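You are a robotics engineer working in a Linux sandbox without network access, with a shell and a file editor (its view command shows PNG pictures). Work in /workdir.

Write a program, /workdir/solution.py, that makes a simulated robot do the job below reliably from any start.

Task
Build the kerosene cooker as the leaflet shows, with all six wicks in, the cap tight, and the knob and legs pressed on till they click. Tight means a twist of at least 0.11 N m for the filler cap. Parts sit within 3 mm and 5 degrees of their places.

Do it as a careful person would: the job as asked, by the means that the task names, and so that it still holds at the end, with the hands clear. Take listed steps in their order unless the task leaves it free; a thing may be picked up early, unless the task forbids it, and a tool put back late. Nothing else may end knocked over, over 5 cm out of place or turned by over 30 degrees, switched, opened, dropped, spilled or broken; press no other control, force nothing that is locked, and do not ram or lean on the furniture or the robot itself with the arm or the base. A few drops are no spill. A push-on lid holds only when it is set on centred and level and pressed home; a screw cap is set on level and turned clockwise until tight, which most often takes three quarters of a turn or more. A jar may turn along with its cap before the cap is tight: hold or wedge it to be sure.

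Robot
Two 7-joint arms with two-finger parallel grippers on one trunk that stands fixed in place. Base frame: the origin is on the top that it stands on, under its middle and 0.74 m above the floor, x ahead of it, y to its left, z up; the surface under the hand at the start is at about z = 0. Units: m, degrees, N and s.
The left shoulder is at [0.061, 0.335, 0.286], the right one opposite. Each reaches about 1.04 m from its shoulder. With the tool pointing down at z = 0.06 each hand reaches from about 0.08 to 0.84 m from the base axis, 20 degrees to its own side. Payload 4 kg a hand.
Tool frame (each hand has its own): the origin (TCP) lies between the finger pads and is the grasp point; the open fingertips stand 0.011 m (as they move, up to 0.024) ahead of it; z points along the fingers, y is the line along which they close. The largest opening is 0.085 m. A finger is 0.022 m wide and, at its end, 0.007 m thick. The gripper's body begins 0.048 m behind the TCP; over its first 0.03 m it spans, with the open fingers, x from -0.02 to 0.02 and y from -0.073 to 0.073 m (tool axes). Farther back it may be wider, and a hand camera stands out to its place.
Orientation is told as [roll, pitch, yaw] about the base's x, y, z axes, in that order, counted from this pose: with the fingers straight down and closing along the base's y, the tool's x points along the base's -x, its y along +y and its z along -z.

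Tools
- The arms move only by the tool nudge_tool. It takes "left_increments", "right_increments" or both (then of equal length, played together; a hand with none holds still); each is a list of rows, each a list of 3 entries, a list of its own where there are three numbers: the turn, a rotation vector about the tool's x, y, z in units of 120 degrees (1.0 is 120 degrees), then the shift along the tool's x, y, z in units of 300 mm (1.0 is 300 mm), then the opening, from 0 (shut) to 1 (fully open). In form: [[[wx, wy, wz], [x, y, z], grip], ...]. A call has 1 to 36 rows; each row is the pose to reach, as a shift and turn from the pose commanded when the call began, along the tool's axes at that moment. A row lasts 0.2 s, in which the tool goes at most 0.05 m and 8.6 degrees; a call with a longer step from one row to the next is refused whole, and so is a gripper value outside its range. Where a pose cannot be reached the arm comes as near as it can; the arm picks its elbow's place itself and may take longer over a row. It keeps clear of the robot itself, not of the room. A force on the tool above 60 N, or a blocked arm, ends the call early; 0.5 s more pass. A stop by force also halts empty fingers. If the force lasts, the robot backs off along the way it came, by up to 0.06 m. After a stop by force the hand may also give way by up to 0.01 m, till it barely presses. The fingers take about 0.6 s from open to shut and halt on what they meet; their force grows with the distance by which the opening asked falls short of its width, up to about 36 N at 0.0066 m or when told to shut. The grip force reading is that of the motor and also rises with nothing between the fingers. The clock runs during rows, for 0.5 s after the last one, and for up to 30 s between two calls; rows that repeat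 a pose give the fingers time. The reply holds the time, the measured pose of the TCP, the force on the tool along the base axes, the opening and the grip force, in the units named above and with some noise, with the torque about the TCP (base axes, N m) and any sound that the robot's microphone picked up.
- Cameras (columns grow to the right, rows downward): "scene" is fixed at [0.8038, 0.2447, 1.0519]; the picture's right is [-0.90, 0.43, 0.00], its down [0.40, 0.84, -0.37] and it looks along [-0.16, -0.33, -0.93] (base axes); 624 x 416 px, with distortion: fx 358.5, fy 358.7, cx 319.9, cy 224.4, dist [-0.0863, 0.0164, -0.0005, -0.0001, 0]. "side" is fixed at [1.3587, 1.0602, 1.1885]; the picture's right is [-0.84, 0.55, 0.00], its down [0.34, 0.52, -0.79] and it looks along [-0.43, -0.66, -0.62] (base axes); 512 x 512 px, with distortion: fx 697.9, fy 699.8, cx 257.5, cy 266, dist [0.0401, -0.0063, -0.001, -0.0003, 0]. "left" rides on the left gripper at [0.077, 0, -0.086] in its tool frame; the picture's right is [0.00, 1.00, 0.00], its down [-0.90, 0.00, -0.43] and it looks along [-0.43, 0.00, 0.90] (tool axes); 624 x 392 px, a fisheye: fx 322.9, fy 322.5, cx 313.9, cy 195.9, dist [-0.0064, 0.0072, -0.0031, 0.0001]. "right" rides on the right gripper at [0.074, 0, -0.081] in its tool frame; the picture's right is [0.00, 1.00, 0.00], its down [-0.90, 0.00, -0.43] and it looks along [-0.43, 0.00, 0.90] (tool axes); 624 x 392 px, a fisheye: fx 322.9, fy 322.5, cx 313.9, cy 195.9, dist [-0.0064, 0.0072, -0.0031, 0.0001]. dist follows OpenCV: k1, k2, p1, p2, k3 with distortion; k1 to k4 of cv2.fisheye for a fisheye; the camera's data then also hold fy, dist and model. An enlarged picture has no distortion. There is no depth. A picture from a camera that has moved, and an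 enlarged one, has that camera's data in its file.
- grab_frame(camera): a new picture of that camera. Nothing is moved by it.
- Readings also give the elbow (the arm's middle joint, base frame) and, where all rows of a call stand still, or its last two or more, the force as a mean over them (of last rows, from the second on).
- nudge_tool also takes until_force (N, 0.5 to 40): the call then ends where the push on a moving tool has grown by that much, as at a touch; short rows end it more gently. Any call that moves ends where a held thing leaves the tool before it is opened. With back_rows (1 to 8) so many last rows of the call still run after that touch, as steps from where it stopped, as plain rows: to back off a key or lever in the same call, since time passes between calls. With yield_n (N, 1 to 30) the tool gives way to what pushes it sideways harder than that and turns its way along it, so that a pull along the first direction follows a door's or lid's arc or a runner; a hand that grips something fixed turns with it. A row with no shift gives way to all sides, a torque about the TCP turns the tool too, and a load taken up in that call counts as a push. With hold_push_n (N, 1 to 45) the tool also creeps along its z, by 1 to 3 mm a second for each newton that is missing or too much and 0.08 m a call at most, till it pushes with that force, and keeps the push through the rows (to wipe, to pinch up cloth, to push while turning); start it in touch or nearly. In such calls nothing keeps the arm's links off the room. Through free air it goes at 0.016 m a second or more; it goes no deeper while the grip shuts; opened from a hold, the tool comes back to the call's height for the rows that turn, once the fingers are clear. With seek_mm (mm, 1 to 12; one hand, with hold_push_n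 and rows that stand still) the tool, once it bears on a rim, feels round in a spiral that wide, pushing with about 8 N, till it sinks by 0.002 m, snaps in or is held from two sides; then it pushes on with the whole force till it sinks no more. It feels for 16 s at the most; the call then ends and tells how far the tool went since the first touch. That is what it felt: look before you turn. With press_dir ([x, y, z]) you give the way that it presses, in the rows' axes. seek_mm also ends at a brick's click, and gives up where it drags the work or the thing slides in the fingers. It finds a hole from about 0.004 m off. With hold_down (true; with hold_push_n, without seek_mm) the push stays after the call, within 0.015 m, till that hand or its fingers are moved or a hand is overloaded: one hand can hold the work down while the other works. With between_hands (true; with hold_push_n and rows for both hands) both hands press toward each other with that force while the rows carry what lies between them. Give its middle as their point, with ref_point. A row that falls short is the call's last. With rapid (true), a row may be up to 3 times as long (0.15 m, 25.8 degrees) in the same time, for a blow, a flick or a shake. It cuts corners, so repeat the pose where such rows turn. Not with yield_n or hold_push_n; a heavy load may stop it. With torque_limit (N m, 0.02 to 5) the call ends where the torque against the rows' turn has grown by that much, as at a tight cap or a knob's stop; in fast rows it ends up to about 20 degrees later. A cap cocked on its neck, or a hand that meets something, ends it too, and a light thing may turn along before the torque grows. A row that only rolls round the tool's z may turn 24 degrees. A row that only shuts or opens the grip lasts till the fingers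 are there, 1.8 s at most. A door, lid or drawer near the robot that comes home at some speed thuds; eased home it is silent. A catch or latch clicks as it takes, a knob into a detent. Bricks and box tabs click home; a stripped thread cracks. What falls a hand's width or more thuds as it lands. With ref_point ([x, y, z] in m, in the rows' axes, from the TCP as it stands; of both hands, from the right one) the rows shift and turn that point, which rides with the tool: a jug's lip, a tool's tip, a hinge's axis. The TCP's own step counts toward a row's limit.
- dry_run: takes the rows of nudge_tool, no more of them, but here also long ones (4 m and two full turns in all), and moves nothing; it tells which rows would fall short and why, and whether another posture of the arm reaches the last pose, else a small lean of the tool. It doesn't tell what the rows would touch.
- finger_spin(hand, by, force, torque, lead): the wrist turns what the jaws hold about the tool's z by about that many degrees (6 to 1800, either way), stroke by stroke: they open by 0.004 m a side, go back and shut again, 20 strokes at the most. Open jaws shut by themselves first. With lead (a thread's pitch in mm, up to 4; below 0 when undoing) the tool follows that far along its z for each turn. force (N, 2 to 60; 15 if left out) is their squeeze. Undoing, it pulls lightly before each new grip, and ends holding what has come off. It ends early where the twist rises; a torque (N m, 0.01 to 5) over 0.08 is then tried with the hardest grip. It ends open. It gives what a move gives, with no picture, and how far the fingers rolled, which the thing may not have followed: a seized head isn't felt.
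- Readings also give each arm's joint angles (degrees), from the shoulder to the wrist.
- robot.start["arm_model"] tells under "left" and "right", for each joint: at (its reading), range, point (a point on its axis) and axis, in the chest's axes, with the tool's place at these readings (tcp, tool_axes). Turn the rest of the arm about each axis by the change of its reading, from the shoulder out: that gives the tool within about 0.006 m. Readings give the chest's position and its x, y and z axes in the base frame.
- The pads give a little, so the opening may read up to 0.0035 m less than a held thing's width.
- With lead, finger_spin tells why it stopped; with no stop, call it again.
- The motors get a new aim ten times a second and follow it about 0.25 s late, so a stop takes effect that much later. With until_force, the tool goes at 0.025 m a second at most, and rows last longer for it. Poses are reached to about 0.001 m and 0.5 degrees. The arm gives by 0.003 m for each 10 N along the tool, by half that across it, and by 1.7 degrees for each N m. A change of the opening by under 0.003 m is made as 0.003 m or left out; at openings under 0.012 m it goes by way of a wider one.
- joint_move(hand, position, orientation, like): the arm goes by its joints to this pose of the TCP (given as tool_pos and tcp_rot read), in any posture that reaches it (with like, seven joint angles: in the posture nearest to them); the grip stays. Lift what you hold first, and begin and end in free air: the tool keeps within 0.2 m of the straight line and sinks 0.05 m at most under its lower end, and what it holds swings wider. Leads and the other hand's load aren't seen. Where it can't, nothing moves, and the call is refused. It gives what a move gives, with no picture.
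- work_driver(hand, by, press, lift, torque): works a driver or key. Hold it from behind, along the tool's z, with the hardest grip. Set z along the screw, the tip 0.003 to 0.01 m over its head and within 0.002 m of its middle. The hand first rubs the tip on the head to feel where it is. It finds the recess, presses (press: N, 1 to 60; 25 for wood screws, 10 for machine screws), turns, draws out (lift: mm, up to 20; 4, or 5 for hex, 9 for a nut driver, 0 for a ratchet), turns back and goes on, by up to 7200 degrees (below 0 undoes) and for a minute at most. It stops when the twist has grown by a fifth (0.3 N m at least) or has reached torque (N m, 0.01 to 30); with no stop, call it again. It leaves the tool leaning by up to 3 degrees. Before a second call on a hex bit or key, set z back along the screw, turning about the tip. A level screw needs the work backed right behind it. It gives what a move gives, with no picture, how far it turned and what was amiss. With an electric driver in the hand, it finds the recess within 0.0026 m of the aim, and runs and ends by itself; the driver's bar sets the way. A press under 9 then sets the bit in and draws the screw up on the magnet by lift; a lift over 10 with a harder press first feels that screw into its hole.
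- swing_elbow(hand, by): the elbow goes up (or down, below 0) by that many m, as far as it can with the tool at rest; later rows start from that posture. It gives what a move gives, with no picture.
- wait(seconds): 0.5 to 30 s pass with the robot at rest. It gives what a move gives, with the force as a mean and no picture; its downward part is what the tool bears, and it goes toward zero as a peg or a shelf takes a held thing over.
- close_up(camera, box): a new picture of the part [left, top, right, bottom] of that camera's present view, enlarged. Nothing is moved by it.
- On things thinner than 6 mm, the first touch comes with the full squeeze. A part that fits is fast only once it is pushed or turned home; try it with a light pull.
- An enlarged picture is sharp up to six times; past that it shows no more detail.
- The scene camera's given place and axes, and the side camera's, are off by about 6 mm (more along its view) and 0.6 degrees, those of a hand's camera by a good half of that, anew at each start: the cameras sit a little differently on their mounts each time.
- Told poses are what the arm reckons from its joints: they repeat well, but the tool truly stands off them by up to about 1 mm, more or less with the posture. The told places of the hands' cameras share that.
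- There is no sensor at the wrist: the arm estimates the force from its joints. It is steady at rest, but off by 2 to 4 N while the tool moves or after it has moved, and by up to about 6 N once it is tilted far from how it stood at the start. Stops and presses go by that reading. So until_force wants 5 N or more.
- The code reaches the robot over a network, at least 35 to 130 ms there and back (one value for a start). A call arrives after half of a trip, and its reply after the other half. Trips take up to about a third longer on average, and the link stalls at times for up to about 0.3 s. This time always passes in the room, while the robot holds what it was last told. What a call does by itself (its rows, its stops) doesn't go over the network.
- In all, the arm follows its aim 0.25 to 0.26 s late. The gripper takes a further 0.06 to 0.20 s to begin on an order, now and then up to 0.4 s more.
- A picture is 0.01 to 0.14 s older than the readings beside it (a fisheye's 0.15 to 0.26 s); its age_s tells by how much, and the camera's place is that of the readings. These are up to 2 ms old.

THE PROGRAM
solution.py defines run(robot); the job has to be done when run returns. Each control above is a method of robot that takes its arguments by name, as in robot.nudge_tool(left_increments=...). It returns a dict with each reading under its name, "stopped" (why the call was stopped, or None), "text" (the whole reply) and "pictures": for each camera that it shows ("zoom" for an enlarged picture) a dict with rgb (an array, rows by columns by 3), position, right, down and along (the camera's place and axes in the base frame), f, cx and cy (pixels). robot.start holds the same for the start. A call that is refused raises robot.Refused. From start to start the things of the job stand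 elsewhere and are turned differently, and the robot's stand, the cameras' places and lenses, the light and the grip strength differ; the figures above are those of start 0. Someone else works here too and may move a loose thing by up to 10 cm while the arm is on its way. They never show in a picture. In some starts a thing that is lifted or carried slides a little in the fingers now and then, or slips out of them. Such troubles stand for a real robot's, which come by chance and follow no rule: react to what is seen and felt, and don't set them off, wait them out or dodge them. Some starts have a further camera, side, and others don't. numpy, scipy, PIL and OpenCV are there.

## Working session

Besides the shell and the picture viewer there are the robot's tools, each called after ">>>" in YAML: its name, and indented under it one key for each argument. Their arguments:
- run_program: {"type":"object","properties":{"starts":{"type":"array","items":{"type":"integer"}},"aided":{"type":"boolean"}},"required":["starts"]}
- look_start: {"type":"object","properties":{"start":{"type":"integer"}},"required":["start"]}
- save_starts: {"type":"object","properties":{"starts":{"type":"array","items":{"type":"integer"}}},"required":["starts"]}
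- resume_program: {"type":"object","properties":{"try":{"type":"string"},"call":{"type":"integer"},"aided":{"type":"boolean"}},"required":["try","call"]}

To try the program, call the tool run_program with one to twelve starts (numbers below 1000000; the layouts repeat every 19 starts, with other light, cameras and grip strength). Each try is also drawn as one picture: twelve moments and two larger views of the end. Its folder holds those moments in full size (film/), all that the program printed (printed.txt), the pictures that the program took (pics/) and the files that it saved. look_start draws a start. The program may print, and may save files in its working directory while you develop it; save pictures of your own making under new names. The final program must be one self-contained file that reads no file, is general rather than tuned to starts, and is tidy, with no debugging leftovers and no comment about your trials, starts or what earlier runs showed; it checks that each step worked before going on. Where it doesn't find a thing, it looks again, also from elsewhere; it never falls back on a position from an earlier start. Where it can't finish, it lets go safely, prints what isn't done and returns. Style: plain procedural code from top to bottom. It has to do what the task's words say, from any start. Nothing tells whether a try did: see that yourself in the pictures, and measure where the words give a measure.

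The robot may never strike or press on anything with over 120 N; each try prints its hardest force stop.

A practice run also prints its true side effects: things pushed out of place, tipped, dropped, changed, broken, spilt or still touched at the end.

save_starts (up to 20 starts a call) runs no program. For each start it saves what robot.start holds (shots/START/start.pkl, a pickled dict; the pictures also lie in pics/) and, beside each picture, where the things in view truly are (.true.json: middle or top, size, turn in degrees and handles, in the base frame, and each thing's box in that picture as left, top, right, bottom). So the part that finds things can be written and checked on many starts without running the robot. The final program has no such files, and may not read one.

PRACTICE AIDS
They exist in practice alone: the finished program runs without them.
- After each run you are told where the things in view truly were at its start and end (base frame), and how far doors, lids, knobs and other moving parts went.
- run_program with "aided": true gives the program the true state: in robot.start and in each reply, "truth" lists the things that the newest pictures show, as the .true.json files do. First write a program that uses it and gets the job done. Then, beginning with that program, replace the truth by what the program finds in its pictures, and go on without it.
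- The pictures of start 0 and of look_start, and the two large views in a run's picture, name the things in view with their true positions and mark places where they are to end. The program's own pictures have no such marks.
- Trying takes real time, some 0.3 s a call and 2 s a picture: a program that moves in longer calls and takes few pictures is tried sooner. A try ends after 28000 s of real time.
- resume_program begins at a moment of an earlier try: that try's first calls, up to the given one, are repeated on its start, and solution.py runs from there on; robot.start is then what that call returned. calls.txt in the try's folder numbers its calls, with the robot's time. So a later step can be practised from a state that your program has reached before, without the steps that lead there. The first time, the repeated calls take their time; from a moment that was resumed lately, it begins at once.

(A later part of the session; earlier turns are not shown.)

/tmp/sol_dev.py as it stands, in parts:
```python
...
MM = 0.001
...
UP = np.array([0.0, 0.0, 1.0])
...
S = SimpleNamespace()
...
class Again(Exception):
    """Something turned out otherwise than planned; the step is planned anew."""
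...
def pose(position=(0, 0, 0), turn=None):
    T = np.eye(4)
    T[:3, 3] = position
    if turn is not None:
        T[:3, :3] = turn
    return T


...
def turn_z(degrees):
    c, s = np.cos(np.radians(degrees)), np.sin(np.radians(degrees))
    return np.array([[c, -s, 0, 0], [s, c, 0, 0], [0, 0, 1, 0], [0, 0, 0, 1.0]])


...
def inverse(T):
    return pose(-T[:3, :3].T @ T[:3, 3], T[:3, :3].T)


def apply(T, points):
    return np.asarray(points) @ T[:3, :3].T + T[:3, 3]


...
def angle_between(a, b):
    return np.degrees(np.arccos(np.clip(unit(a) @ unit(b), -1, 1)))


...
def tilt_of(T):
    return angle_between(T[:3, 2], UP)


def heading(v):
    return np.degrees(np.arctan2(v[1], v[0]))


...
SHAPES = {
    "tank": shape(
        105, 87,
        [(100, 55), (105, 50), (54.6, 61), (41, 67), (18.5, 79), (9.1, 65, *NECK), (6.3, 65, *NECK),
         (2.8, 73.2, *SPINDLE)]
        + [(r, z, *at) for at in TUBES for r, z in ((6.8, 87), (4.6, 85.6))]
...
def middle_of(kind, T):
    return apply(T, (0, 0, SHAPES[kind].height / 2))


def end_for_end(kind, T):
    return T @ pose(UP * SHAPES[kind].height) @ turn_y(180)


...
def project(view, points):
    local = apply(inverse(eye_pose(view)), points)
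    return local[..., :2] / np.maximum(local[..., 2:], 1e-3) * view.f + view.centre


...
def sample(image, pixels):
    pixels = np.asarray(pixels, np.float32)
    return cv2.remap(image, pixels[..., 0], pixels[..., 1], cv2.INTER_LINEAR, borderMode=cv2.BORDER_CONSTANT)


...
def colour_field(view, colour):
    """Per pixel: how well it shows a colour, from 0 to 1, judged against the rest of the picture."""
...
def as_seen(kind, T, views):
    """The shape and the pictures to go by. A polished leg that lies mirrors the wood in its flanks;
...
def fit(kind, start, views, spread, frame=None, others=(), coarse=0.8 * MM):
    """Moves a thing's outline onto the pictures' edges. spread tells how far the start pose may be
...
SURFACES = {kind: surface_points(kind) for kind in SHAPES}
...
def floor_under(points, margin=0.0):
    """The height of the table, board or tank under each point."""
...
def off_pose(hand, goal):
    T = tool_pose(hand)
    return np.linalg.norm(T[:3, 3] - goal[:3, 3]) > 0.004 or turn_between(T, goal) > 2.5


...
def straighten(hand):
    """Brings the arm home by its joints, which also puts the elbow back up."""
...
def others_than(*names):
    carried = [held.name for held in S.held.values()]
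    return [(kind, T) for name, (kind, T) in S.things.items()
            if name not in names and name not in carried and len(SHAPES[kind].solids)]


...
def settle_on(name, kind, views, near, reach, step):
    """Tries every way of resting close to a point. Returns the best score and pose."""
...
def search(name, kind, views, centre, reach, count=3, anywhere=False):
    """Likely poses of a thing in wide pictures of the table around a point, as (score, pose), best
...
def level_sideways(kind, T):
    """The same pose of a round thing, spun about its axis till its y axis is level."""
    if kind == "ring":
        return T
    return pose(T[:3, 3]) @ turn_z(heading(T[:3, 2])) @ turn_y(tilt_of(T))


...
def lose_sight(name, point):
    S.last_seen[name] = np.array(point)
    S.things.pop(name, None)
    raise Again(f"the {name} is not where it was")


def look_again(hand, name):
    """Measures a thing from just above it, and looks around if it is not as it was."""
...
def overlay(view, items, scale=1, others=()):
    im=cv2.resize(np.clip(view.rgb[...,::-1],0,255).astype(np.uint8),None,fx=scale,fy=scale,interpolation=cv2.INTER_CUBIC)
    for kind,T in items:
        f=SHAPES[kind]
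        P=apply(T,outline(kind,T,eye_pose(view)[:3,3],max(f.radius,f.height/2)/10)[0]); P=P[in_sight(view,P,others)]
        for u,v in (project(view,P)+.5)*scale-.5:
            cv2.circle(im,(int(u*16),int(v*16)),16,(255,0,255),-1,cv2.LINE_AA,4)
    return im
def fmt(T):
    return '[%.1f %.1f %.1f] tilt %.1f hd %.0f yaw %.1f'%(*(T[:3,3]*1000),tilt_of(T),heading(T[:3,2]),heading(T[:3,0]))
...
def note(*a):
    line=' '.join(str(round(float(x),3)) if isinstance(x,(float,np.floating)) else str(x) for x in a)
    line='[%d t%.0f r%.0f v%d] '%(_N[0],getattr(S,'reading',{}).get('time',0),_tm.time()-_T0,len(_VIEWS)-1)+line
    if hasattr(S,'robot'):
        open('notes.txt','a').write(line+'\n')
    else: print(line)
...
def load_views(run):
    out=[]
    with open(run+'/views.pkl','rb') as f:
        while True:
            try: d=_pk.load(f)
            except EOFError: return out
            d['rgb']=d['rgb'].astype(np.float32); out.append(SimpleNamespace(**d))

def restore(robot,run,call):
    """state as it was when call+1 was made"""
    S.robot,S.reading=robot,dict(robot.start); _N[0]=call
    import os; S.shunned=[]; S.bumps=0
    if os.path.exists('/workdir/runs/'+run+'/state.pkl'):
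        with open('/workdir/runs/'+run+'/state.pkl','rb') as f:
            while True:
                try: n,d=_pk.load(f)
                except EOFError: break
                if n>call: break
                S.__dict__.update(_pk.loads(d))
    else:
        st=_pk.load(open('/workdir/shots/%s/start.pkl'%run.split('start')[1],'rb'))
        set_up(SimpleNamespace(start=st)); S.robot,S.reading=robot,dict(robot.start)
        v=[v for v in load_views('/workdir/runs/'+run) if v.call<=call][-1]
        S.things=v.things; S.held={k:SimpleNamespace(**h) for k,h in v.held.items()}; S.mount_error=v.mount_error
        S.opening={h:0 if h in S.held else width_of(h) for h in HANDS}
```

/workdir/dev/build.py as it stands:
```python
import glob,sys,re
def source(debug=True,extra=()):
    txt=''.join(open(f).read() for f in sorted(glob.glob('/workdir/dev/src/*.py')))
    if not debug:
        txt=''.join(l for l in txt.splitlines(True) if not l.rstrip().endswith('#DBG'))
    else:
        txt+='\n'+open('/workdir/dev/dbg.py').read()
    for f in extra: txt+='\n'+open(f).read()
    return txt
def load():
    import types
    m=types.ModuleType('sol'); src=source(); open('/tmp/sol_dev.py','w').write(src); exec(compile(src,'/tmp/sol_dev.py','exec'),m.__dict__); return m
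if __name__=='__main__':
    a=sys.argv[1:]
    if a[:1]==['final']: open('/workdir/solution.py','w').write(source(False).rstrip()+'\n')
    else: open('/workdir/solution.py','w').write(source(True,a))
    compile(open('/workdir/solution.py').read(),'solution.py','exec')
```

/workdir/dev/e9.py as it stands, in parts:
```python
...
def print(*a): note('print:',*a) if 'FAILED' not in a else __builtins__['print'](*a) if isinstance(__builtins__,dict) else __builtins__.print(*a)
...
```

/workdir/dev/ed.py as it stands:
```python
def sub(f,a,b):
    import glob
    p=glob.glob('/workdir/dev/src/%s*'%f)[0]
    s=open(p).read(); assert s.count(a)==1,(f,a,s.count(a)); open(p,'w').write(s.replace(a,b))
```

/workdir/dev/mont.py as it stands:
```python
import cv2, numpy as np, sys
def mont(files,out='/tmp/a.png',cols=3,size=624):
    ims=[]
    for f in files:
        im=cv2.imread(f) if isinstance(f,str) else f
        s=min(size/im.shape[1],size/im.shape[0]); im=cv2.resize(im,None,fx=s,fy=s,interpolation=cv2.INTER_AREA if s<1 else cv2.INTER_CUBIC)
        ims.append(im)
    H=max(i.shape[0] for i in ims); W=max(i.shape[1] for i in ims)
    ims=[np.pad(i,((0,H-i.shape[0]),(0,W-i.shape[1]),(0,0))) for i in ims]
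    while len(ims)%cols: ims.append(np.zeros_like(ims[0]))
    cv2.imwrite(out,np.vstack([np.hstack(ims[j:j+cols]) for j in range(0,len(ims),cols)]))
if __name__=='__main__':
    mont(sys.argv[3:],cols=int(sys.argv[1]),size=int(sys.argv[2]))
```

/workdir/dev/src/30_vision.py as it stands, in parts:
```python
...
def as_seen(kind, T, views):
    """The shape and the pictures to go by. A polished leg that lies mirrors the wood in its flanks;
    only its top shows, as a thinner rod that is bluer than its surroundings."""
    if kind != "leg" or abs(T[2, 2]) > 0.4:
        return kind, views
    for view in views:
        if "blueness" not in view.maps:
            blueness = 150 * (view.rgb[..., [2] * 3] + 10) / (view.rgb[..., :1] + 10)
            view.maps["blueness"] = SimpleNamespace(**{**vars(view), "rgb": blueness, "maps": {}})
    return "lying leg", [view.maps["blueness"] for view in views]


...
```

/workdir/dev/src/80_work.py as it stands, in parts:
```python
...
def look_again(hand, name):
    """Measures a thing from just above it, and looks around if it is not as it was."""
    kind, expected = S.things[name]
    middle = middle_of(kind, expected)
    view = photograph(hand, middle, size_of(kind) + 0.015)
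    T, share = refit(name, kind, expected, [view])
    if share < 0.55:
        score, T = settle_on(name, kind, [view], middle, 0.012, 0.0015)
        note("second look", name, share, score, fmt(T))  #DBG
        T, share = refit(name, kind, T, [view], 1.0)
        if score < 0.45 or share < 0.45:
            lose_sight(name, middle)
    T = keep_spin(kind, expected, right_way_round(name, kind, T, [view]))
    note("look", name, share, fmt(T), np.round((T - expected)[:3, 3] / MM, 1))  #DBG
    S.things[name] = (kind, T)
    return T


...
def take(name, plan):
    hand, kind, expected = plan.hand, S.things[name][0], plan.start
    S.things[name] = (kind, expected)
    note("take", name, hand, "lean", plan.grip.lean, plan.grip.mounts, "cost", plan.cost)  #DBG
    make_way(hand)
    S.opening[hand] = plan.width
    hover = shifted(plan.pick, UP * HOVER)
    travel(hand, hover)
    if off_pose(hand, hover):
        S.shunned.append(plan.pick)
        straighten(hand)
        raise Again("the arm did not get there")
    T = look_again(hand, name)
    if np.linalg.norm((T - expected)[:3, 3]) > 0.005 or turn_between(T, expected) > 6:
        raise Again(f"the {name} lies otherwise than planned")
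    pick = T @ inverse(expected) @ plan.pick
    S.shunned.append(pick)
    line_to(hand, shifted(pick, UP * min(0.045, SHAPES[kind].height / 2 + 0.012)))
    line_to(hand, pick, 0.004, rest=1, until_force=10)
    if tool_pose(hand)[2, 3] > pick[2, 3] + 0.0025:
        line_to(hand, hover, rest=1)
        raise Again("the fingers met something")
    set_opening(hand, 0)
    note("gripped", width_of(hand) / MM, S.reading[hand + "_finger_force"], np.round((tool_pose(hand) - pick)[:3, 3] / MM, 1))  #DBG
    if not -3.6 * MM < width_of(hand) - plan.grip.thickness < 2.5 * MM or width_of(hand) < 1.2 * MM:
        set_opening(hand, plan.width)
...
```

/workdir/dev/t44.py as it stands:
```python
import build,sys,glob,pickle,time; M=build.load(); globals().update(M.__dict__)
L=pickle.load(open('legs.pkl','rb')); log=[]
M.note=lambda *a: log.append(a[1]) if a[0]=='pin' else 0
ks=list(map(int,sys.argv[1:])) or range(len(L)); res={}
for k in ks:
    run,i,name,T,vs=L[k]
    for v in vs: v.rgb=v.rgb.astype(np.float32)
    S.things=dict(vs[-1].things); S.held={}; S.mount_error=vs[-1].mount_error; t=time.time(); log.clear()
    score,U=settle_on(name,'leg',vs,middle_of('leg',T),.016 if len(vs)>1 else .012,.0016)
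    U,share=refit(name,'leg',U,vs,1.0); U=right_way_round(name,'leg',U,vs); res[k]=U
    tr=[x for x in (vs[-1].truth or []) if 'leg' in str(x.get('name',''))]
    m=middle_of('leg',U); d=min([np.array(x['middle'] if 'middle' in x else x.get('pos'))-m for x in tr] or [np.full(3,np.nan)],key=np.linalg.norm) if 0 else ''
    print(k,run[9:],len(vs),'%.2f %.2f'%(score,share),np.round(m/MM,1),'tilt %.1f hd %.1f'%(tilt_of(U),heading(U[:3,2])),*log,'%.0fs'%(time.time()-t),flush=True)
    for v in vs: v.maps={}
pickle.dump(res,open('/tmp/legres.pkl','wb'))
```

```bash
cd /workdir/dev; cat > /tmp/p.py <<'EOF'
from ed import sub
sub('20','''[(1.5, 120.5), (4.2, 0.5)], [(4.3, 1, 107), (2.5, 109, 120)], [(0, 4.2, 1, 107)],
                       colour="bright", face=[(0, 0, z) for z in range(2, 121, 9)], grain=0.6, raised=2),''','''[(1.5, 119.5), (4.4, 1.5)], [(4.4, 2, 107), (2.3, 109, 119)], [(0, 4.3, 2, 107)],
                       colour="bright", face=[(0, 0, z) for z in range(3, 119, 9)], grain=0.8, raised=2),''')
EOF
PYTHONPATH=. python3 /tmp/p.py; python3 t44.py 0 1 2 4 6 9 10 13 16 18 19 20 21 22 23 24 26 31 33 34 35 36 37 38 39 49 53 56 57| tr -s ' ' | cut -c1-130
```

```text
0 0 2 0.78 0.74 [ 571.4 -255.6 14.9] tilt 90.0 hd -153.0 [0.74 0.46 0.6 0.74 0.47 0.49] 2s
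1 0 1 0.78 0.76 [ 573. -254.3 15. ] tilt 90.3 hd 27.2 [0.76 0.46 0.49 0.49 0.39 0.5 ] 1s
2 0 2 0.78 0.78 [540.7 91.8 6.3] tilt 90.4 hd 152.1 [0.77 0.5 0.5 0.53 0.39 0.5 ] 4s
4 10 2 0.58 0.57 [401.9 -10.7 6. ] tilt 90.1 hd 21.9 [0.57 0.44 0.64 0.56 0.55 0.62] 2s
6 10 1 0.49 0.45 [397.5 -13.4 6. ] tilt 89.9 hd 22.0 [0.45 0.35 0.61 0.54 0.52 0.44] 2s
9 10 1 0.57 0.57 [384.4 -18.6 6. ] tilt 90.1 hd -158.1 [0.66 0.42 0.6 0.51 0.48 0.67] 2s
10 10 2 0.59 0.59 [383.8 -18.2 6. ] tilt 90.1 hd -158.1 [0.65 0.56 0.62 0.56 0.52 0.72] 2s
13 10 2 0.59 0.67 [383.9 -17.9 6. ] tilt 90.0 hd -158.0 [0.67 0.56 0.59 0.57 0.51 0.71] 2s
16 12 2 0.79 0.77 [595.3 188.4 15. ] tilt 90.2 hd -107.3 [0.77 0.48 0.47 0.58 0.39 0.53] 4s
18 12 1 0.50 0.42 [ 537.9 -317.1 15. ] tilt 90.1 hd 90.0 [0.43 0.31 0.41 0.68 0.4 0.39] 1s
19 12 1 0.62 0.60 [ 536.5 -323.1 15. ] tilt 89.9 hd 90.2 [0.6 0.65 0.42 0.43 0.31 0.5 ] 1s
20 12 2 0.62 0.57 [ 538.2 -319.1 14.9] tilt 90.1 hd 90.1 [0.58 0.42 0.51 0.71 0.43 0.46] 1s
21 12 1 0.51 0.46 [ 537.4 -316.8 14.9] tilt 90.1 hd 90.0 [0.46 0.32 0.47 0.72 0.38 0.44] 1s
22 12 1 0.62 0.59 [ 536.7 -323.3 15. ] tilt 89.9 hd 90.0 [0.58 0.64 0.42 0.4 0.29 0.46] 0s
23 12 2 0.62 0.56 [ 536.8 -318.5 14.9] tilt 90.2 hd 89.5 [0.57 0.39 0.52 0.74 0.47 0.45] 1s
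24 12 1 0.51 0.44 [ 537.5 -316.9 14.9] tilt 90.1 hd 90.0 [0.45 0.33 0.42 0.67 0.39 0.49] 0s
26 12 1 0.50 0.43 [ 537.7 -316.6 14.9] tilt 90.1 hd 90.0 [0.44 0.31 0.44 0.67 0.39 0.43] 0s
31 4 2 0.53 0.59 [316.5 -93.8 6.2] tilt 90.0 hd 88.3 [0.59 0.36 0.47 0.66 0.41 0.4 ] 5s
33 4 2 0.59 0.60 [ 467.7 -143.6 39.7] tilt 69.7 hd 81.5 [0.6 0.35 0.49 0.54 0.45 0.45] 8s
34 4 1 0.42 0.46 [ 466.4 -147.9 37.4] tilt 67.1 hd 81.5 [0.53 0.63 0.45 0.38 0.36 0.41] 4s
35 4 1 0.46 0.48 [ 465.1 -151.5 48.5] tilt 66.1 hd 82.1 [0.52 0.5 0.42 0.39 0.28 0.46] 4s
36 4 2 0.55 0.52 [702.7 -72.3 6.1] tilt 90.1 hd 102.1 [0.52 0.33 0.49 0.63 0.37 0.41] 1s
37 4 1 0.42 0.37 [703.7 -72.3 6.1] tilt 90.2 hd 101.8 [0.37 0.3 0.42 0.59 0.37 0.41] 0s
38 4 2 0.68 0.62 [ 651.9 -255. 15. ] tilt 90.1 hd 97.4 [0.62 0.41 0.58 0.73 0.51 0.49] 2s
39 4 1 0.69 0.68 [ 652.2 -252. 15.4] tilt 90.6 hd 97.1 [0.68 0.49 0.42 0.44 0.37 0.53] 1s
49 4 1 0.71 0.71 [ 652. -253.7 15.1] tilt 90.0 hd 97.1 [0.71 0.48 0.48 0.49 0.38 0.53] 1s
53 4 1 0.55 0.49 [ 652.5 -254.3 15.2] tilt 90.2 hd 97.0 [0.5 0.41 0.55 0.69 0.46 0.44] 1s
56 8 2 0.57 0.58 [ 363.1 -317.4 10.5] tilt 95.3 hd 157.0 [0.58 0.37 0.52 0.71 0.46 0.44] 3s
57 8 1 0.61 0.57 [ 361.8 -316.4 6.1] tilt 90.4 hd 157.1 [0.58 0.4 0.62 0.5 0.4 0.59] 2s
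```

```bash
cd /workdir/dev; cat > /tmp/p.py <<'EOF'
from ed import sub
sub('60','''    if kind == "leg" and tilt_of(T) > 60:
        fits = [refit(name, kind, U @ pose(UP * along), views, 2) for U in (T, flipped) for along in (0, -0.012, 0.012)]
        note("pin", np.round([share for _, share in fits], 2))  #DBG
        return max(fits, key=lambda found: found[1])[0]
''','')
sub('60','''where its holes, its pin or its bore show''','''where its holes or its bore show''')
sub('60','''def refit(name, kind, T, views, slack=3.0):
    """Measures''','''def onto_streak(T, views):
    """Slides a lying leg along its own line, either way round, till body and pin cover its blue streak."""
    across, along = np.meshgrid(np.arange(-7, 8), np.arange(-25, 147))
    points = apply(level_sideways("leg", T), np.dstack([0 * along, across, along]) * MM) + UP * 2 * MM
    strip = sum(np.log(sample(view.rgb, project(view, points))[..., 0] + 10) for view in views)
    strip = strip - strip[:, [0, -1]].mean(axis=1, keepdims=True)
    strip = np.clip(strip / max(np.median(strip[:, 7]), 0.01), 0, 1) - 0.5
    covers = [(rows[k + 2:k + 107, 3:12].sum() + rows[k + 107:k + 120, 5:10].sum(), U @ pose(UP * (k - 25) * MM))
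              for rows, U in ((strip, T), (strip[::-1], end_for_end("leg", T))) for k in range(51)]
    note("pin", round(max(c for c, _ in covers[:51])), round(max(c for c, _ in covers[51:])))  #DBG
    return max(covers, key=lambda cover: cover[0])[1]


def refit(name, kind, T, views, slack=3.0):
    T, share = fit_resting(name, kind, T, views, slack)
    look, blue_views = as_seen(kind, T, views)
    return (T, share) if look == kind else fit_resting(name, kind, onto_streak(T, blue_views), views, 1.0)


def fit_resting(name, kind, T, views, slack):
    """Measures''')
EOF
PYTHONPATH=. python3 /tmp/p.py; sed -i "s/log.append(a\[1\])/log.append(a[1:])/; s/,\*log,/,log[-1:],/" t44.py; python3 t44.py | tr -s ' ' | cut -c1-130 | sed 's/tilt //; s/[][(),]//g' | paste - - 
```

```text
0 0 2 0.77 0.74  571.2 -254.6 15.5 89.7 hd 27.0 379 361 2s	1 0 1 0.51 0.64  570.6 -255.7 14.8 90.0 hd 27.1 383 372 1s
2 0 2 0.79 0.77 541. 91.7 6.4 90.5 hd 152.1 411 386 3s	3 0 2 0.77 0.78 540.1 91.2 6.4 90.5 hd 152.1 381 361 2s
4 10 2 0.68 0.69 385.8 -17. 6.2 90.2 hd -158.1 418 401 2s	5 10 2 0.66 0.69 385.1 -17.6 6.2 90.3 hd -158.0 422 402 2s
6 10 1 0.56 0.54 388.9 -16.9 6.  90.1 hd -158.1 406 375 1s	7 10 2 0.64 0.70 385.4 -17.6 6.2 90.2 hd -158.1 441 419 2s
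8 10 2 0.64 0.60 388. -17.2 6.1 90.1 hd -158.1 449 429 2s	9 10 1 0.56 0.55 389. -16.8 5.9 90.1 hd -158.0 407 378 1s
10 10 2 0.66 0.70 385.8 -17.4 6.2 90.2 hd -158.0 422 404 2s	11 10 2 0.68 0.71 385.4 -17.4 6.3 90.4 hd -158.0 401 385 2s
12 10 1 0.54 0.52 389.4 -16.6 5.9 90.1 hd -158.1 404 373 1s	13 10 2 0.65 0.68 385.5 -17.3 6.2 90.2 hd -158.0 395 378 2s
14 10 1 0.53 0.51 389.4 -16.6 6.  90.1 hd -158.2 391 361 1s	15 10 2 0.64 0.70 385.1 -17.6 6.2 90.4 hd -158.0 416 400 2s
16 12 2 0.79 0.76 595.3 189.9 15.1 90.0 hd -107.4 346 320 3s	17 12 2 0.76 0.73 595.4 189.6 15.2 90.0 hd -107.3 344 317 2s
18 12 1 0.50 0.42  537.4 -321.9 15.  89.8 hd -88.4 297 296 0s	19 12 1 0.61 0.54  536.5 -321.1 14.9 90.0 hd 90.2 381 362 0s
20 12 2 0.73 0.71  538.1 -319.3 14.9 90.0 hd 90.1 390 364 1s	21 12 1 0.72 0.73  537.4 -316.9 14.7 89.9 hd 90.0 353 335 0s
22 12 1 0.56 0.65  536.7 -322.9 14.8 89.8 hd 90.0 343 319 0s	23 12 2 0.75 0.75  536.8 -318.6 14.8 90.2 hd 89.5 398 373 1s
24 12 1 0.48 0.41  537. -326.7 15.1 89.8 hd -88.9 303 302 0s	25 12 2 0.73 0.72  538. -318.8 14.9 89.9 hd 89.9 389 363 1s
26 12 1 0.69 0.68  537.7 -316.7 14.7 89.9 hd 90.0 338 321 0s	27 12 2 0.74 0.73  538. -318.8 14.9 90.0 hd 89.9 394 368 1s
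28 12 1 0.72 0.73  537.5 -317. 14.7 89.9 hd 90.1 352 335 0s	29 12 2 0.72 0.71  537.9 -318.9 14.9 89.9 hd 89.9 381 358 1s
30 12 1 0.70 0.70  537. -317.3 14.8 90.0 hd 90.0 337 320 0s	31 4 2 0.60 0.67 316.5 -94.1 6.4 89.8 hd 88.3 362 339 3s
32 4 2 0.63 0.68 316.5 -94.2 6.7 89.6 hd 88.3 382 357 3s	33 4 2 0.57 0.61  466.7 -143.7 37.  68.4 hd 81.4 288 287 3s
34 4 1 0.33 0.51  464. -163.9 28.5 65.3 hd 81.5 59 43 2s	35 4 1 0.40 0.59  462.2 -173. 39.5 65.4 hd 81.9 7 -2 2s
36 4 2 0.63 0.63 702.6 -72.2 6.4 90.0 hd 102.1 362 354 1s	37 4 1 0.57 0.59 703.7 -72.3 6.1 90.1 hd 101.8 417 404 0s
38 4 2 0.77 0.74  651.9 -254.8 15.2 89.9 hd 97.4 414 391 2s	39 4 1 0.71 0.71  652.5 -254.2 15.1 90.1 hd 97.0 422 412 1s
40 4 2 0.76 0.73  651.8 -255.1 15.2 89.9 hd 97.5 413 389 2s	41 4 1 0.72 0.71  652.4 -254.2 15.1 90.1 hd 97.1 420 410 1s
42 4 2 0.75 0.73  652. -255. 15.2 89.9 hd 97.4 420 397 2s	43 4 1 0.66 0.64  652.6 -256.2 14.8 89.7 hd 97.0 421 414 1s
44 4 2 0.76 0.73  652.1 -254.9 15.2 89.9 hd 97.4 417 393 2s	45 4 1 0.71 0.69  652.6 -254.8 15.1 90.1 hd 97.1 426 414 1s
46 4 2 0.76 0.73  651.8 -254.9 15.2 89.9 hd 97.4 414 391 2s	47 4 1 0.68 0.64  652.6 -255.8 15.  90.1 hd 96.4 423 413 1s
48 4 2 0.76 0.73  651.9 -255.2 15.1 90.0 hd 97.4 413 390 2s	49 4 1 0.68 0.64  652.2 -255.3 14.9 89.9 hd 97.1 421 411 1s
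50 4 2 0.75 0.73  652. -255.5 15.2 89.9 hd 97.4 429 404 2s	51 4 1 0.67 0.70  652.4 -254.2 15.  90.1 hd 97.1 426 416 1s
52 4 2 0.76 0.74  652. -254.8 15.2 89.9 hd 97.4 415 392 2s	53 4 1 0.65 0.62  652.8 -256.1 14.9 90.0 hd 96.9 424 416 1s
54 4 2 0.76 0.73  652. -255. 15.3 89.9 hd 97.4 415 392 2s	55 4 1 0.69 0.68  652.1 -254.2 15.  90.0 hd 97.1 417 406 1s
56 8 2 0.66 0.71  363.4 -317.8 10.8 95.6 hd 157.1 333 300 2s	57 8 1 0.52 0.38  392.3 -329.4 4.  89.2 hd 157.4 430 417 1s
```

```bash
cd /workdir/dev; cat > t46.py <<'EOF'
import build,sys,glob,pickle,time; M=build.load(); globals().update(M.__dict__)
L=pickle.load(open('legs.pkl','rb')); M.note=lambda *a: 0; res=pickle.load(open('/tmp/legres.pkl','rb'))
for k,(run,i,name,T,vs) in enumerate(L):
    if len(vs)>1: continue
    j=min((j for j in res if len(L[j][4])>1 and L[j][0]==run and L[j][2]==name and np.linalg.norm(middle_of('leg',res[j])-middle_of('leg',T))<.04),key=lambda j:abs(j-k+.1))
    for v in vs: v.rgb=v.rgb.astype(np.float32)
    S.things=dict(vs[-1].things); S.held={}; S.mount_error=vs[-1].mount_error
    U,share=fit_resting(name,'leg',res[j],vs,3.0); W,s2=fit_resting(name,'leg',end_for_end('leg',res[j]),vs,3.0)
    print(k,j,'%.2f (%.2f)'%(share,s2),np.round((inverse(level_sideways('leg',res[j]))@U@pose(UP*.06))[:3,3]/MM-(0,0,60),1),'%.1f'%angle_between(U[:3,2],res[j][:3,2]))
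    for v in vs: v.maps={}
EOF
python3 t46.py | tr -s ' ' | paste - - -
```

```text
1 0 0.75 (0.49) [-0. -0.6 2.2] 0.3	6 5 0.66 (0.47) [-0. 0.7 1.1] 0.1	9 8 0.68 (0.47) [-0. -0. 3.8] 0.1
12 11 0.66 (0.48) [-0. 0.8 1.3] 0.1	14 13 0.67 (0.47) [-0. 0.9 1.3] 0.2	18 20 0.67 (0.40) [0.1 0.3 2.2] 0.1
19 20 0.60 (0.44) [0. 1.6 3. ] 0.1	21 20 0.71 (0.43) [0.1 0.7 2.5] 0.2	22 23 0.57 (0.46) [-0. 0.1 2.2] 0.5
24 23 0.67 (0.45) [ 0.1 -0.7 1.5] 0.5	26 25 0.68 (0.40) [0.1 0.3 2.2] 0.1	28 27 0.72 (0.41) [0.1 0.5 2. ] 0.2
30 29 0.70 (0.40) [0. 0.9 1.6] 0.1	34 33 0.46 (0.51) [-7.5 0.5 -1.9] 3.0	35 33 0.46 (0.57) [-2.7 -0.1 -0.6] 3.4
37 36 0.55 (0.37) [-0.1 -1. 1.5] 0.2	39 38 0.70 (0.50) [-0.1 -0.7 0.9] 0.4	41 40 0.70 (0.49) [-0. -0.7 1.2] 0.4
43 42 0.71 (0.49) [-0.1 -0.3 1.2] 0.1	45 44 0.71 (0.48) [-0.1 -0.4 0.7] 0.3	47 46 0.71 (0.48) [-0.1 -0.6 1. ] 1.0
49 48 0.70 (0.48) [-0. -0.3 1.5] 0.4	51 50 0.72 (0.49) [-0. -0.5 1.8] 0.3	53 52 0.69 (0.49) [-0.1 -0.6 0.6] 0.5
55 54 0.72 (0.50) [-0. -0.2 1.8] 0.4	57 56 0.74 (0.50) [ 0.5 -0.8 1.9] 0.5	
```

```bash
cd /workdir/dev; cat > /tmp/p.py <<'EOF'
from ed import sub
sub('60','''def refit(name, kind, T, views, slack=3.0):
    T, share = fit_resting(name, kind, T, views, slack)
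    look, blue_views = as_seen(kind, T, views)
    return (T, share) if look == kind else fit_resting(name, kind, onto_streak(T, blue_views), views, 1.0)


def fit_resting(name, kind, T, views, slack):
    """Measures a resting thing anew, starting from a pose that is right to about slack mm. A tipped
    one is taken to stand on its lowest point, unless that is well off the floor."""
    form, others, fits = SHAPES[kind], others_than(name), []
    swing = np.degrees(slack * MM / max(form.radius, form.height / 2))
    pivot = pose(middle_of(kind, T)) @ turn_z(heading(T[:3, 2]))
    level = min(tilt_of(T) % 90, -tilt_of(T) % 90) < 1.5
    if level and apply(T, SURFACES[kind])[:, 2].min() < floor_under(pivot[:3, 3], 0.005) + 0.002:
        return fit(kind, T, views, (slack, slack, 0.15, 0.15, 0.15, swing), pivot, others, slack / 2.5 * MM)
''','''def fit_flat(name, kind, T, views, slack):
    """Measures a thing that may have been shifted and turned by about slack mm, but not tipped."""
    swing = np.degrees(slack * MM / max(SHAPES[kind].radius, SHAPES[kind].height / 2))
    return fit(kind, T, views, (slack, slack, 0.15, 0.15, 0.15, swing), pose(middle_of(kind, T)), others_than(name),
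               slack / 2.5 * MM)


def refit(name, kind, T, views, slack=3.0):
    """Measures a resting thing anew, starting from a pose that is right to about slack mm. A tipped
    one is taken to stand on its lowest point, unless that is well off the floor."""
    look, blue_views = as_seen(kind, T, views)
    if look != kind:
        T = onto_streak(fit_flat(name, kind, T, views, slack)[0], blue_views)
    form, others, fits = SHAPES[kind], others_than(name), []
    swing = np.degrees(slack * MM / max(form.radius, form.height / 2))
    pivot = pose(middle_of(kind, T)) @ turn_z(heading(T[:3, 2]))
    level = min(tilt_of(T) % 90, -tilt_of(T) % 90) < 1.5
    if level and apply(T, SURFACES[kind])[:, 2].min() < floor_under(pivot[:3, 3], 0.005) + 0.002:
        return fit_flat(name, kind, T, views, slack)
''')
sub('80','''    T, share = refit(name, kind, expected, [view])
    if share < 0.55:
''','''    fallen_leg = kind == "leg" and tilt_of(expected) > 20
    T, share = (fit_flat if fallen_leg else refit)(name, kind, expected, [view], 3.0)
    if fallen_leg and share < 0.35:
        lose_sight(name, middle)
    if share < 0.55 and not fallen_leg:
''')
sub('80','''    T = look_again(hand, name)
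''','''    S.shunned.append(plan.pick)
    T = look_again(hand, name)
''')
sub('80','''    pick = T @ inverse(expected) @ plan.pick
    S.shunned.append(pick)
''','''    pick = T @ inverse(expected) @ plan.pick
''')
sub('80','''    if off_pose(hand, hover):
        S.shunned.append(plan.pick)
        straighten(hand)
        raise Again("the arm did not get there")
    S.shunned.append(plan.pick)
''','''    S.shunned.append(plan.pick)
    if off_pose(hand, hover):
        straighten(hand)
        raise Again("the arm did not get there")
''')
EOF
PYTHONPATH=. python3 /tmp/p.py; python3 t44.py 0 2 3 4 5 8 10 13 16 17 20 23 25 31 32 33 36 38 50 56 | tr -s ' ' | cut -c1-130 | sed 's/tilt //; s/[][(),]//g' | paste - - ; sed -i 's/fit_resting/fit_flat/g' t46.py; python3 t46.py | tr -s ' ' | paste - - -
```

```text
0 0 2 0.78 0.74  571.2 -254.5 15.5 89.7 hd 27.0 377 359 2s	2 0 2 0.79 0.77 541. 91.7 6.4 90.5 hd 152.1 411 386 2s
3 0 2 0.77 0.78 540. 91.3 6.3 90.5 hd 152.1 382 362 3s	4 10 2 0.69 0.71 385.2 -17.1 6.2 90.3 hd -158.1 375 360 2s
5 10 2 0.67 0.67 385.9 -17.4 6.2 90.3 hd -158.0 415 396 2s	8 10 2 0.64 0.68 385.8 -17.7 6.1 90.2 hd -158.0 443 426 2s
10 10 2 0.65 0.71 385.4 -17.5 6.2 90.3 hd -158.0 411 393 2s	13 10 2 0.66 0.69 385.1 -17.3 6.2 90.2 hd -158.0 385 369 2s
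16 12 2 0.79 0.77 595.4 189.9 15.  90.1 hd -107.4 353 327 3s	17 12 2 0.77 0.73 595.4 189.6 15.2 90.0 hd -107.3 341 314 3s
20 12 2 0.73 0.71  538.1 -319.3 14.9 90.0 hd 90.1 389 363 1s	23 12 2 0.75 0.75  536.8 -318.6 14.8 90.2 hd 89.6 399 373 1s
25 12 2 0.73 0.72  538. -318.8 14.9 89.9 hd 89.9 388 362 1s	31 4 2 0.60 0.67 316.5 -94.1 6.4 89.8 hd 88.3 359 337 4s
32 4 2 0.63 0.68 316.5 -94.2 6.7 89.6 hd 88.3 380 355 4s	33 4 2 0.45 0.45  465.6 -154.2 33.5 112.0 hd -98.9 310 309 3s
36 4 2 0.64 0.63 702.5 -72.2 6.4 90.0 hd 102.1 358 351 1s	38 4 2 0.77 0.74  651.9 -254.8 15.2 89.9 hd 97.4 414 390 2s
50 4 2 0.76 0.75  651.6 -254.7 15.3 90.2 hd 97.4 409 384 2s	56 8 2 0.67 0.71  363.2 -317.4 10.4 95.1 hd 157.0 335 302 2s
1 0 0.75 (0.49) [-0. -0.6 2.3] 0.3	6 5 0.66 (0.47) [-0. 0.6 1.9] 0.1	9 8 0.68 (0.48) [-0. 0.3 1.6] 0.1
12 13 0.66 (0.48) [-0. 1. 1.] 0.1	14 13 0.67 (0.47) [-0. 1. 0.9] 0.2	18 20 0.67 (0.40) [0.1 0.3 2.1] 0.1
19 20 0.60 (0.44) [0. 1.6 2.9] 0.1	21 20 0.71 (0.43) [0.1 0.7 2.5] 0.2	22 23 0.57 (0.46) [-0. 0.1 2.2] 0.5
24 23 0.67 (0.45) [ 0.1 -0.7 1.5] 0.5	26 25 0.68 (0.39) [0.1 0.3 2.1] 0.1	28 25 0.72 (0.41) [0.1 0.4 2. ] 0.2
30 25 0.70 (0.40) [0. 1. 1.5] 0.1	34 33 0.32 (0.32) [-0.4 -0.8 0.8] 0.5	35 33 0.31 (0.33) [-0.6 -0.8 1.3] 0.3
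37 36 0.55 (0.37) [-0.1 -1.1 1.5] 0.2	39 38 0.70 (0.50) [-0.1 -0.7 0.9] 0.4	41 38 0.70 (0.49) [-0.1 -0.6 1. ] 0.4
43 38 0.71 (0.49) [-0.1 -0.4 1. ] 0.1	45 50 0.71 (0.50) [-0. -0.9 0.4] 0.3	47 50 0.71 (0.49) [-0.1 -0.8 0.7] 1.0
49 50 0.71 (0.50) [ 0. -0.5 1.1] 0.3	51 50 0.71 (0.51) [ 0. -0.9 1. ] 0.3	53 50 0.70 (0.50) [-0. -0.9 0.4] 0.4
55 50 0.72 (0.52) [ 0. -0.6 1.4] 0.4	57 56 0.74 (0.45) [-0.1 -0.5 1.8] 0.2	
```

```bash
cd /workdir/dev; sed -i 's/abs(T\[2, 2\]) > 0.4:/abs(T[2, 2]) > 0.28:/' src/30_vision.py; python3 t44.py 33; sed -i 's/    if len(vs)>1: continue/    if len(vs)>1 or (sys.argv[1:] and str(k) not in sys.argv): continue/' t46.py; python3 t46.py 34 35; awk -F'[][ ]' '$2>=648 && $2<=728' ../runs/020_start4/notes.txt | sed 's/ r[0-9]* / /; s/ yaw [-0-9.]*//' | grep -v print: | cut -c1-150 | head -40
```

```text
33 4 2 0.34 0.60 [ 468.  -142.8   37. ] tilt 67.8 hd 81.5 [(355, 361)] 4s
34 33 0.67 (0.23) [0.1 0.9 0.1] 0.1
35 33 0.65 (0.24) [-0.1  1.  -0.4] 0.1
[648 t1791 v181] DROP leg 2 7 22 [474.7 -179.1 71.7] tilt 1.2 hd -82
[651 t1797 v181] dropped leg 2 [505.6 -136.2 172.0] tilt 1.3 hd -70
[651 t1797 v181] again: the leg 2 is not where it was
[655 t1803 v183] find leg 2 0.472 [456.3 -199.0 14.0] tilt 66.5 hd 80
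[659 t1830 v185] examine leg 2 0.441 0.593 [459.6 -198.2 14.0] tilt 67.7 hd 82
[659 t1830 v185] pin 0.231 0.108
[659 t1830 v185] take leg 2 right lean 61 True cost 3.628
[662 t1844 v186] pin 0.496 0.696
[662 t1844 v186] look leg 2 0.697 [476.0 -76.7 38.6] tilt 101.3 hd -98 [ -0.1  10.9 -21.4]
[662 t1844 v186] again: the leg 2 lies otherwise than planned
[662 t1844 v186] take leg 2 right lean 50 True cost 2.808
[664 t1845 v187] pin 0.538 0.723
[664 t1845 v187] look leg 2 0.659 [475.9 -74.8 38.9] tilt 103.1 hd -98 [-0.1  1.8  0.3]
[667 t1851 v187] gripped 12.0 39.8 [-0.7  0.2 -0.2]
[671 t1862 v188] tank 0.501 [518.3 0.5 -0.0] tilt 0.0 hd 83 [-0.3  0.4  0.3]
[672 t1862 v189] load 0.225 [-0.2  0.8 -0.8] 1.743 loose 0.425 [ -1.   -0.8 -11.8] 6.962
[674 t1867 v189] lowered [ 0.2 -0.5  3.6] False [-0.3, -2.7, 7.9] 
[675 t1870 v189] press [ 0.4 -0.1  3.7] False [-2.6, -4.8, 21.6] 
[681 t1885 v189] push [ -0.5   0.  -12.9] False [0.5, -1.0, 0.4] 
[682 t1886 v189] push [  0.2  -0.6 -14.1] False [0.6, 0.0, -0.7] 
[685 t1889 v190] seat leg 2 0.208 [ 0.2  0.2 10.3] 1.195
[686 t1889 v191] seat leg 2 0.091 [-0.   0.1  7.8] 0.498
[688 t1894 v192] tank 0.704 [518.5 0.3 -0.2] tilt 0.0 hd -75 [ 0.2 -0.2 -0.2]
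[689 t1894 v193] seat leg 2 0.094 [-0.2  0.1  1.5] 0.474
[689 t1894 v193] again: the leg 2 is not where it was
[694 t1906 v195] find leg 2 0.624 [692.3 -15.6 5.9] tilt 89.9 hd -78
[699 t1922 v197] examine leg 2 0.641 0.597 [715.4 -132.1 6.1] tilt 90.3 hd 102
[699 t1922 v197] pin 0.266 0.461
[699 t1922 v197] take leg 2 left lean 61 True cost 4.172
[702 t1935 v198] second look leg 2 0.479 0.552 [691.0 -12.7 6.0] tilt 90.0 hd -79
[702 t1935 v198] pin 0.303 0.185
[702 t1935 v198] look leg 2 0.551 [715.0 -131.2 6.0] tilt 90.0 hd 101 [-0.3  0.9 -0.2]
[705 t1941 v198] gripped 12.0 39.7 [-0.6  0.5 -0.6]
[709 t1952 v199] tank 0.774 [518.5 0.8 0.5] tilt 0.0 hd -25 [0.  0.5 0.7]
[710 t1952 v200] load 0.841 [-1.3  0.5  0.3] 0.127 loose 0.726 [-5.1 -0.6 -3.5] 3.432
[712 t1956 v200] lowered [-0.1 -0.7  0.5] False [1.2, -1.7, 1.9] 
[713 t1959 v200] press [ 0.1 -1.6  0.3] False [0.4, -0.9, 9.5] 
[719 t1975 v200] push [ 1.8 -0.4 -0.4] False [-1.4, 0.3, 13.7] snap
[722 t1978 v201] seat leg 2 0.798 [ 0.2 -0.3 -0.9] 0.066
[722 t1978 v201] take leg 3 right lean 0 True cost 0.943
```

```bash
cd /workdir/dev; cat > /tmp/p.py <<'EOF'
from ed import sub
sub('30','''        r, g, b = np.moveaxis(log - np.median(log[::4, ::4], axis=(0, 1)), 2, 0)
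        amount = {"red": (r - 2 * g + b - 0.15) / 0.3, "green": (g - r - 0.15) / 0.25,
                  "white": np.minimum((b - 0.1) / 0.3, (b - r + 0.02) / 0.12), "bright": (r - 0.02) / 0.15,
                  "dark": (-r - 0.25) / 0.35}[colour]
''','''        usual = np.median(log[::4, ::4], axis=(0, 1))
        if colour != "green" and usual[1] > usual[0] + 0.25:
            usual = usual[1] + np.array([0.1, 0, -0.15])
        r, g, b = np.moveaxis(log - usual, 2, 0)
        amount = {"red": (r - 2 * g + b - 0.15) / 0.3, "green": (g - r - 0.15) / 0.25,
                  "white": np.min([(b - 0.1) / 0.3, (b - r + 0.02) / 0.12, (r + 0.3) / 0.15], axis=0),
                  "bright": (r - 0.02) / 0.15, "dark": (-r - 0.25) / 0.35}[colour]
''')
sub('30','''how well it shows a colour, from 0 to 1, judged against the rest of the picture."""''','''how well it shows a colour, from 0 to 1, judged against the rest of the picture.
    Where that is mostly the green tank, wood of the same brightness stands in for it."""''')
sub('60','''    note("examine", name, score, share, fmt(T))  #DBG
    if score > 0.4:
''','''    note("examine", name, score, share, fmt(T))  #DBG
    there = score > (0.27 if share > 0.55 else 0.4)
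    if there:
''')
sub('60','''    return score > 0.4
''','''    return there
''')
EOF
PYTHONPATH=. python3 /tmp/p.py; grep -h "find wick 2\|examine wick 2" ../runs/020_start4/notes.txt | cut -c1-110; cat > t47.py <<'EOF'
import build,sys,glob,pickle,time; M=build.load(); globals().update(M.__dict__)
# t47.py RUN name view x y z [reach]: settle_on in views view-1, view
V=load_views('/workdir/runs/'+sys.argv[1]); name=sys.argv[2].replace('_',' '); kind=name.rstrip(' 123456'); ims=[]
for a in sys.argv[3:]:
    i,*p=map(float,a.split(',')); i=int(i); vs=V[i-1:i+1]; S.things=dict(vs[-1].things); S.things.pop(name,None); S.held={}; S.mount_error=vs[-1].mount_error; S.verbose=1
    if len(p)==3: found=search(name,kind,vs,np.array([*p[:2],0])*MM,p[2]*MM,4,True); S.verbose=0; [print('found',round(s,2),fmt(T)) for s,T in found]; T=found[0][1]
    else: score,T=settle_on(name,kind,vs,np.array([*p,0])*MM,.016,.0016); T,share=refit(name,kind,T,vs,1.); print('examine',score,share,fmt(T))
    ims+=[overlay(v,[(kind,T)]) for v in vs]+[(colour_field(vs[-1],SHAPES[kind].colour or 'white')[...,None]*np.full(3,255)).astype(np.uint8)]
from mont import mont; mont(ims,cols=3,size=450)
EOF
python3 t47.py 020_start4 wick_2 48,505,-25 34,520,-33,150 2>&1 | cut -c1-130
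```

```text
[122 t366 r751 v34] find wick 2 0.382 [498.5 -3.5 83.4] tilt 90.0 hd 7 yaw -172.7
[127 t397 r787 v36] examine wick 2 0.122 0.116 [492.6 0.7 71.5] tilt 90.0 hd -65 yaw 115.5
[127 t397 r787 v36] find wick 2 0.362 [534.1 27.1 83.5] tilt 90.0 hd -167 yaw 13.8
[134 t419 r817 v38] examine wick 2 0.148 0.192 [502.2 7.1 79.5] tilt 0.1 hd 28 yaw 0.0
[134 t419 r817 v38] find wick 2 0.362 [534.1 27.1 83.5] tilt 90.0 hd -167 yaw 13.8
[139 t430 r867 v40] find wick 2 0.439 [494.4 -9.3 101.5] tilt 17.6 hd 71 yaw 74.8
[144 t475 r924 v42] examine wick 2 0.12 0.135 [499.1 -3.7 79.5] tilt 0.1 hd 18 yaw -0.0
[144 t475 r924 v42] find wick 2 0.403 [539.5 -5.9 83.5] tilt 90.0 hd 158 yaw 157.6
[144 t475 r924 v42] find wick 2 0.384 [498.0 13.1 67.5] tilt 0.0 hd -167 yaw 0.0
[151 t498 r964 v44] examine wick 2 0.072 0.248 [511.4 27.1 86.5] tilt 20.0 hd -157 yaw 28.3
[156 t513 r995 v46] find wick 2 0.72 [543.7 -62.3 63.9] tilt 72.0 hd 107 yaw 105.6
[160 t527 r1022 v48] examine wick 2 0.2 0.559 [544.0 -59.6 58.6] tilt 66.3 hd 110 yaw 112.0
[166 t546 r1090 v50] find wick 2 0.443 [320.3 205.1 40.3] tilt 31.0 hd 175 yaw -0.4
[170 t583 r1144 v52] examine wick 2 0.089 0.2 [317.5 194.1 0.4] tilt 17.7 hd 151 yaw 135.3
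[170 t583 r1144 v52] find wick 2 0.362 [519.1 59.5 65.5] tilt 90.0 hd -24 yaw 156.6
[174 t594 r1164 v54] examine wick 2 -0.038 0.241 [521.9 39.8 93.2] tilt 40.7 hd 90 yaw 100.2
[174 t594 r1164 v54] find wick 2 0.355 [323.0 125.8 4.0] tilt 90.0 hd -94 yaw 86.2
[178 t603 r1181 v56] examine wick 2 0.052 0.319 [319.6 122.6 24.3] tilt 44.2 hd -109 yaw 75.3
[185 t628 r1226 v58] find wick 2 0.535 [110.4 -151.5 4.0] tilt 90.0 hd -96 yaw 84.1
[0 t0 r4 v-1]    cand wick 0.204 0.334 0.0 0.0 0.062 [521.6 -34.8 85.0] tilt 25.7 hd 152 yaw 150.9
[0 t0 r5 v-1]    cand wick 0.134 0.203 0.0 0.0 -0.025 [510.6 -29.1 67.5] tilt 0.1 hd -134 yaw -0.0
examine 0.06169426779532536 0.3331477311556599 [521.7 -34.6 85.4] tilt 25.8 hd 154 yaw 151.1
[0 t0 r8 v-1]    cand wick 0.41 0.256 0.918 0.0 0.34 [539.8 -1.5 83.5] tilt 90.0 hd 177 yaw 177.4
[0 t0 r9 v-1]    cand wick 0.376 0.184 0.993 0.031 0.237 [534.5 25.9 71.5] tilt 90.0 hd -171 yaw 8.8
[0 t0 r9 v-1]    cand wick 0.372 0.288 0.96 0.0 0.367 [534.3 27.0 83.5] tilt 90.0 hd -167 yaw 13.4
[0 t0 r10 v-1]    cand wick 0.292 0.203 1.0 0.0 0.286 [517.8 24.8 86.6] tilt 30.8 hd -164 yaw 15.2
[0 t0 r10 v-1]    cand wick 0.28 0.228 0.905 0.031 0.19 [529.6 38.5 89.0] tilt 94.5 hd -154 yaw -153.5
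[0 t0 r12 v-1]    cand wick 0.319 0.198 0.93 0.0 0.277 [535.5 -28.0 83.5] tilt 90.0 hd 164 yaw -16.1
[0 t0 r12 v-1]    cand wick 0.286 0.19 0.846 0.344 -0.262 [535.1 -22.3 71.5] tilt 90.0 hd 169 yaw 169.8
[0 t0 r12 v-1]    cand wick 0.286 0.238 1.0 0.0 0.31 [522.9 -22.0 85.5] tilt 18.1 hd 62 yaw 53.4
[0 t0 r12 v-1]    cand wick 0.251 0.231 0.937 0.0 0.257 [506.7 -6.6 83.1] tilt 75.2 hd -82 yaw 98.8
[0 t0 r13 v-1]    cand wick 0.376 0.235 0.899 0.156 -0.003 [560.8 18.5 71.5] tilt 90.0 hd 151 yaw 151.5
[0 t0 r14 v-1]    cand wick 0.325 0.226 0.735 0.0 0.231 [550.9 16.3 86.8] tilt 39.2 hd 148 yaw 150.0
[0 t0 r14 v-1]    cand wick 0.298 0.244 0.888 0.0 0.264 [560.5 18.3 92.9] tilt 92.6 hd 153 yaw -33.9
[0 t0 r14 v-1]    cand wick 0.255 0.123 0.998 0.0 0.245 [538.8 25.0 67.5] tilt 0.0 hd 136 yaw 0.0
[0 t0 r22 v-1]    cand wick 0.353 0.285 0.749 0.0 0.297 [551.3 0.3 83.5] tilt 90.0 hd -135 yaw 44.4
[0 t0 r22 v-1]    cand wick 0.34 0.258 1.0 0.0 0.339 [532.8 -18.0 79.3] tilt 2.4 hd -14 yaw 142.8
[0 t0 r22 v-1]    cand wick 0.337 0.215 1.0 0.0 0.336 [534.3 -18.4 79.5] tilt 0.0 hd 4 yaw -0.0
[0 t0 r22 v-1]    cand wick 0.307 0.188 0.809 0.062 0.105 [549.6 0.3 71.5] tilt 90.0 hd -134 yaw -133.8
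[0 t0 r24 v-1]    cand wick 0.34 0.343 0.664 0.0 0.302 [527.3 37.5 89.7] tilt 43.4 hd -54 yaw 121.1
[0 t0 r24 v-1]    cand wick 0.296 0.238 0.844 0.0 0.246 [560.3 18.2 93.2] tilt 92.8 hd 153 yaw -36.6
[0 t0 r24 v-1]    cand wick 0.257 0.113 1.0 0.0 0.239 [528.4 30.3 67.5] tilt 0.0 hd -30 yaw -0.0
[0 t0 r24 v-1]    cand wick 0.237 0.138 1.0 0.0 0.253 [528.8 23.1 79.5] tilt 0.0 hd -4 yaw 0.0
[0 t0 r26 v-1]    cand wick 0.353 0.332 0.919 0.0 0.353 [496.7 -51.3 65.2] tilt 77.9 hd 10 yaw 10.3
[0 t0 r26 v-1]    cand wick 0.332 0.267 0.91 0.0 0.326 [496.6 -50.1 65.5] tilt 90.0 hd 8 yaw 8.1
[0 t0 r26 v-1]    cand wick 0.322 0.228 0.954 0.0 0.308 [495.2 -42.9 71.5] tilt 90.0 hd -4 yaw 176.1
[0 t0 r26 v-1]    cand wick 0.295 0.26 0.913 0.0 0.303 [524.0 -49.6 61.8] tilt 15.5 hd 77 yaw 75.2
[0 t0 r28 v-1]    cand wick 0.373 0.184 0.993 0.031 0.237 [534.5 25.9 71.5] tilt 90.0 hd -171 yaw 8.8
[0 t0 r28 v-1]    cand wick 0.372 0.288 0.96 0.0 0.367 [534.3 27.0 83.5] tilt 90.0 hd -167 yaw 13.4
[0 t0 r28 v-1]    cand wick 0.293 0.203 1.0 0.0 0.286 [517.8 24.8 86.6] tilt 30.8 hd -164 yaw 15.2
[0 t0 r28 v-1]    cand wick 0.281 0.228 0.905 0.031 0.19 [529.6 38.5 89.0] tilt 94.5 hd -154 yaw -153.5
found 0.37 [534.3 27.0 83.5] tilt 90.0 hd -167 yaw 13.4
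found 0.37 [534.3 27.0 83.5] tilt 90.0 hd -167 yaw 13.4
found 0.35 [496.7 -51.3 65.2] tilt 77.9 hd 10 yaw 10.3
found 0.34 [539.8 -1.5 83.5] tilt 90.0 hd 177 yaw 177.4
found 0.34 [532.8 -18.0 79.3] tilt 2.4 hd -14 yaw 142.8
found 0.31 [522.9 -22.0 85.5] tilt 18.1 hd 62 yaw 53.4
found 0.3 [527.3 37.5 89.7] tilt 43.4 hd -54 yaw 121.1
found 0.26 [560.5 18.3 92.9] tilt 92.6 hd 153 yaw -33.9
```

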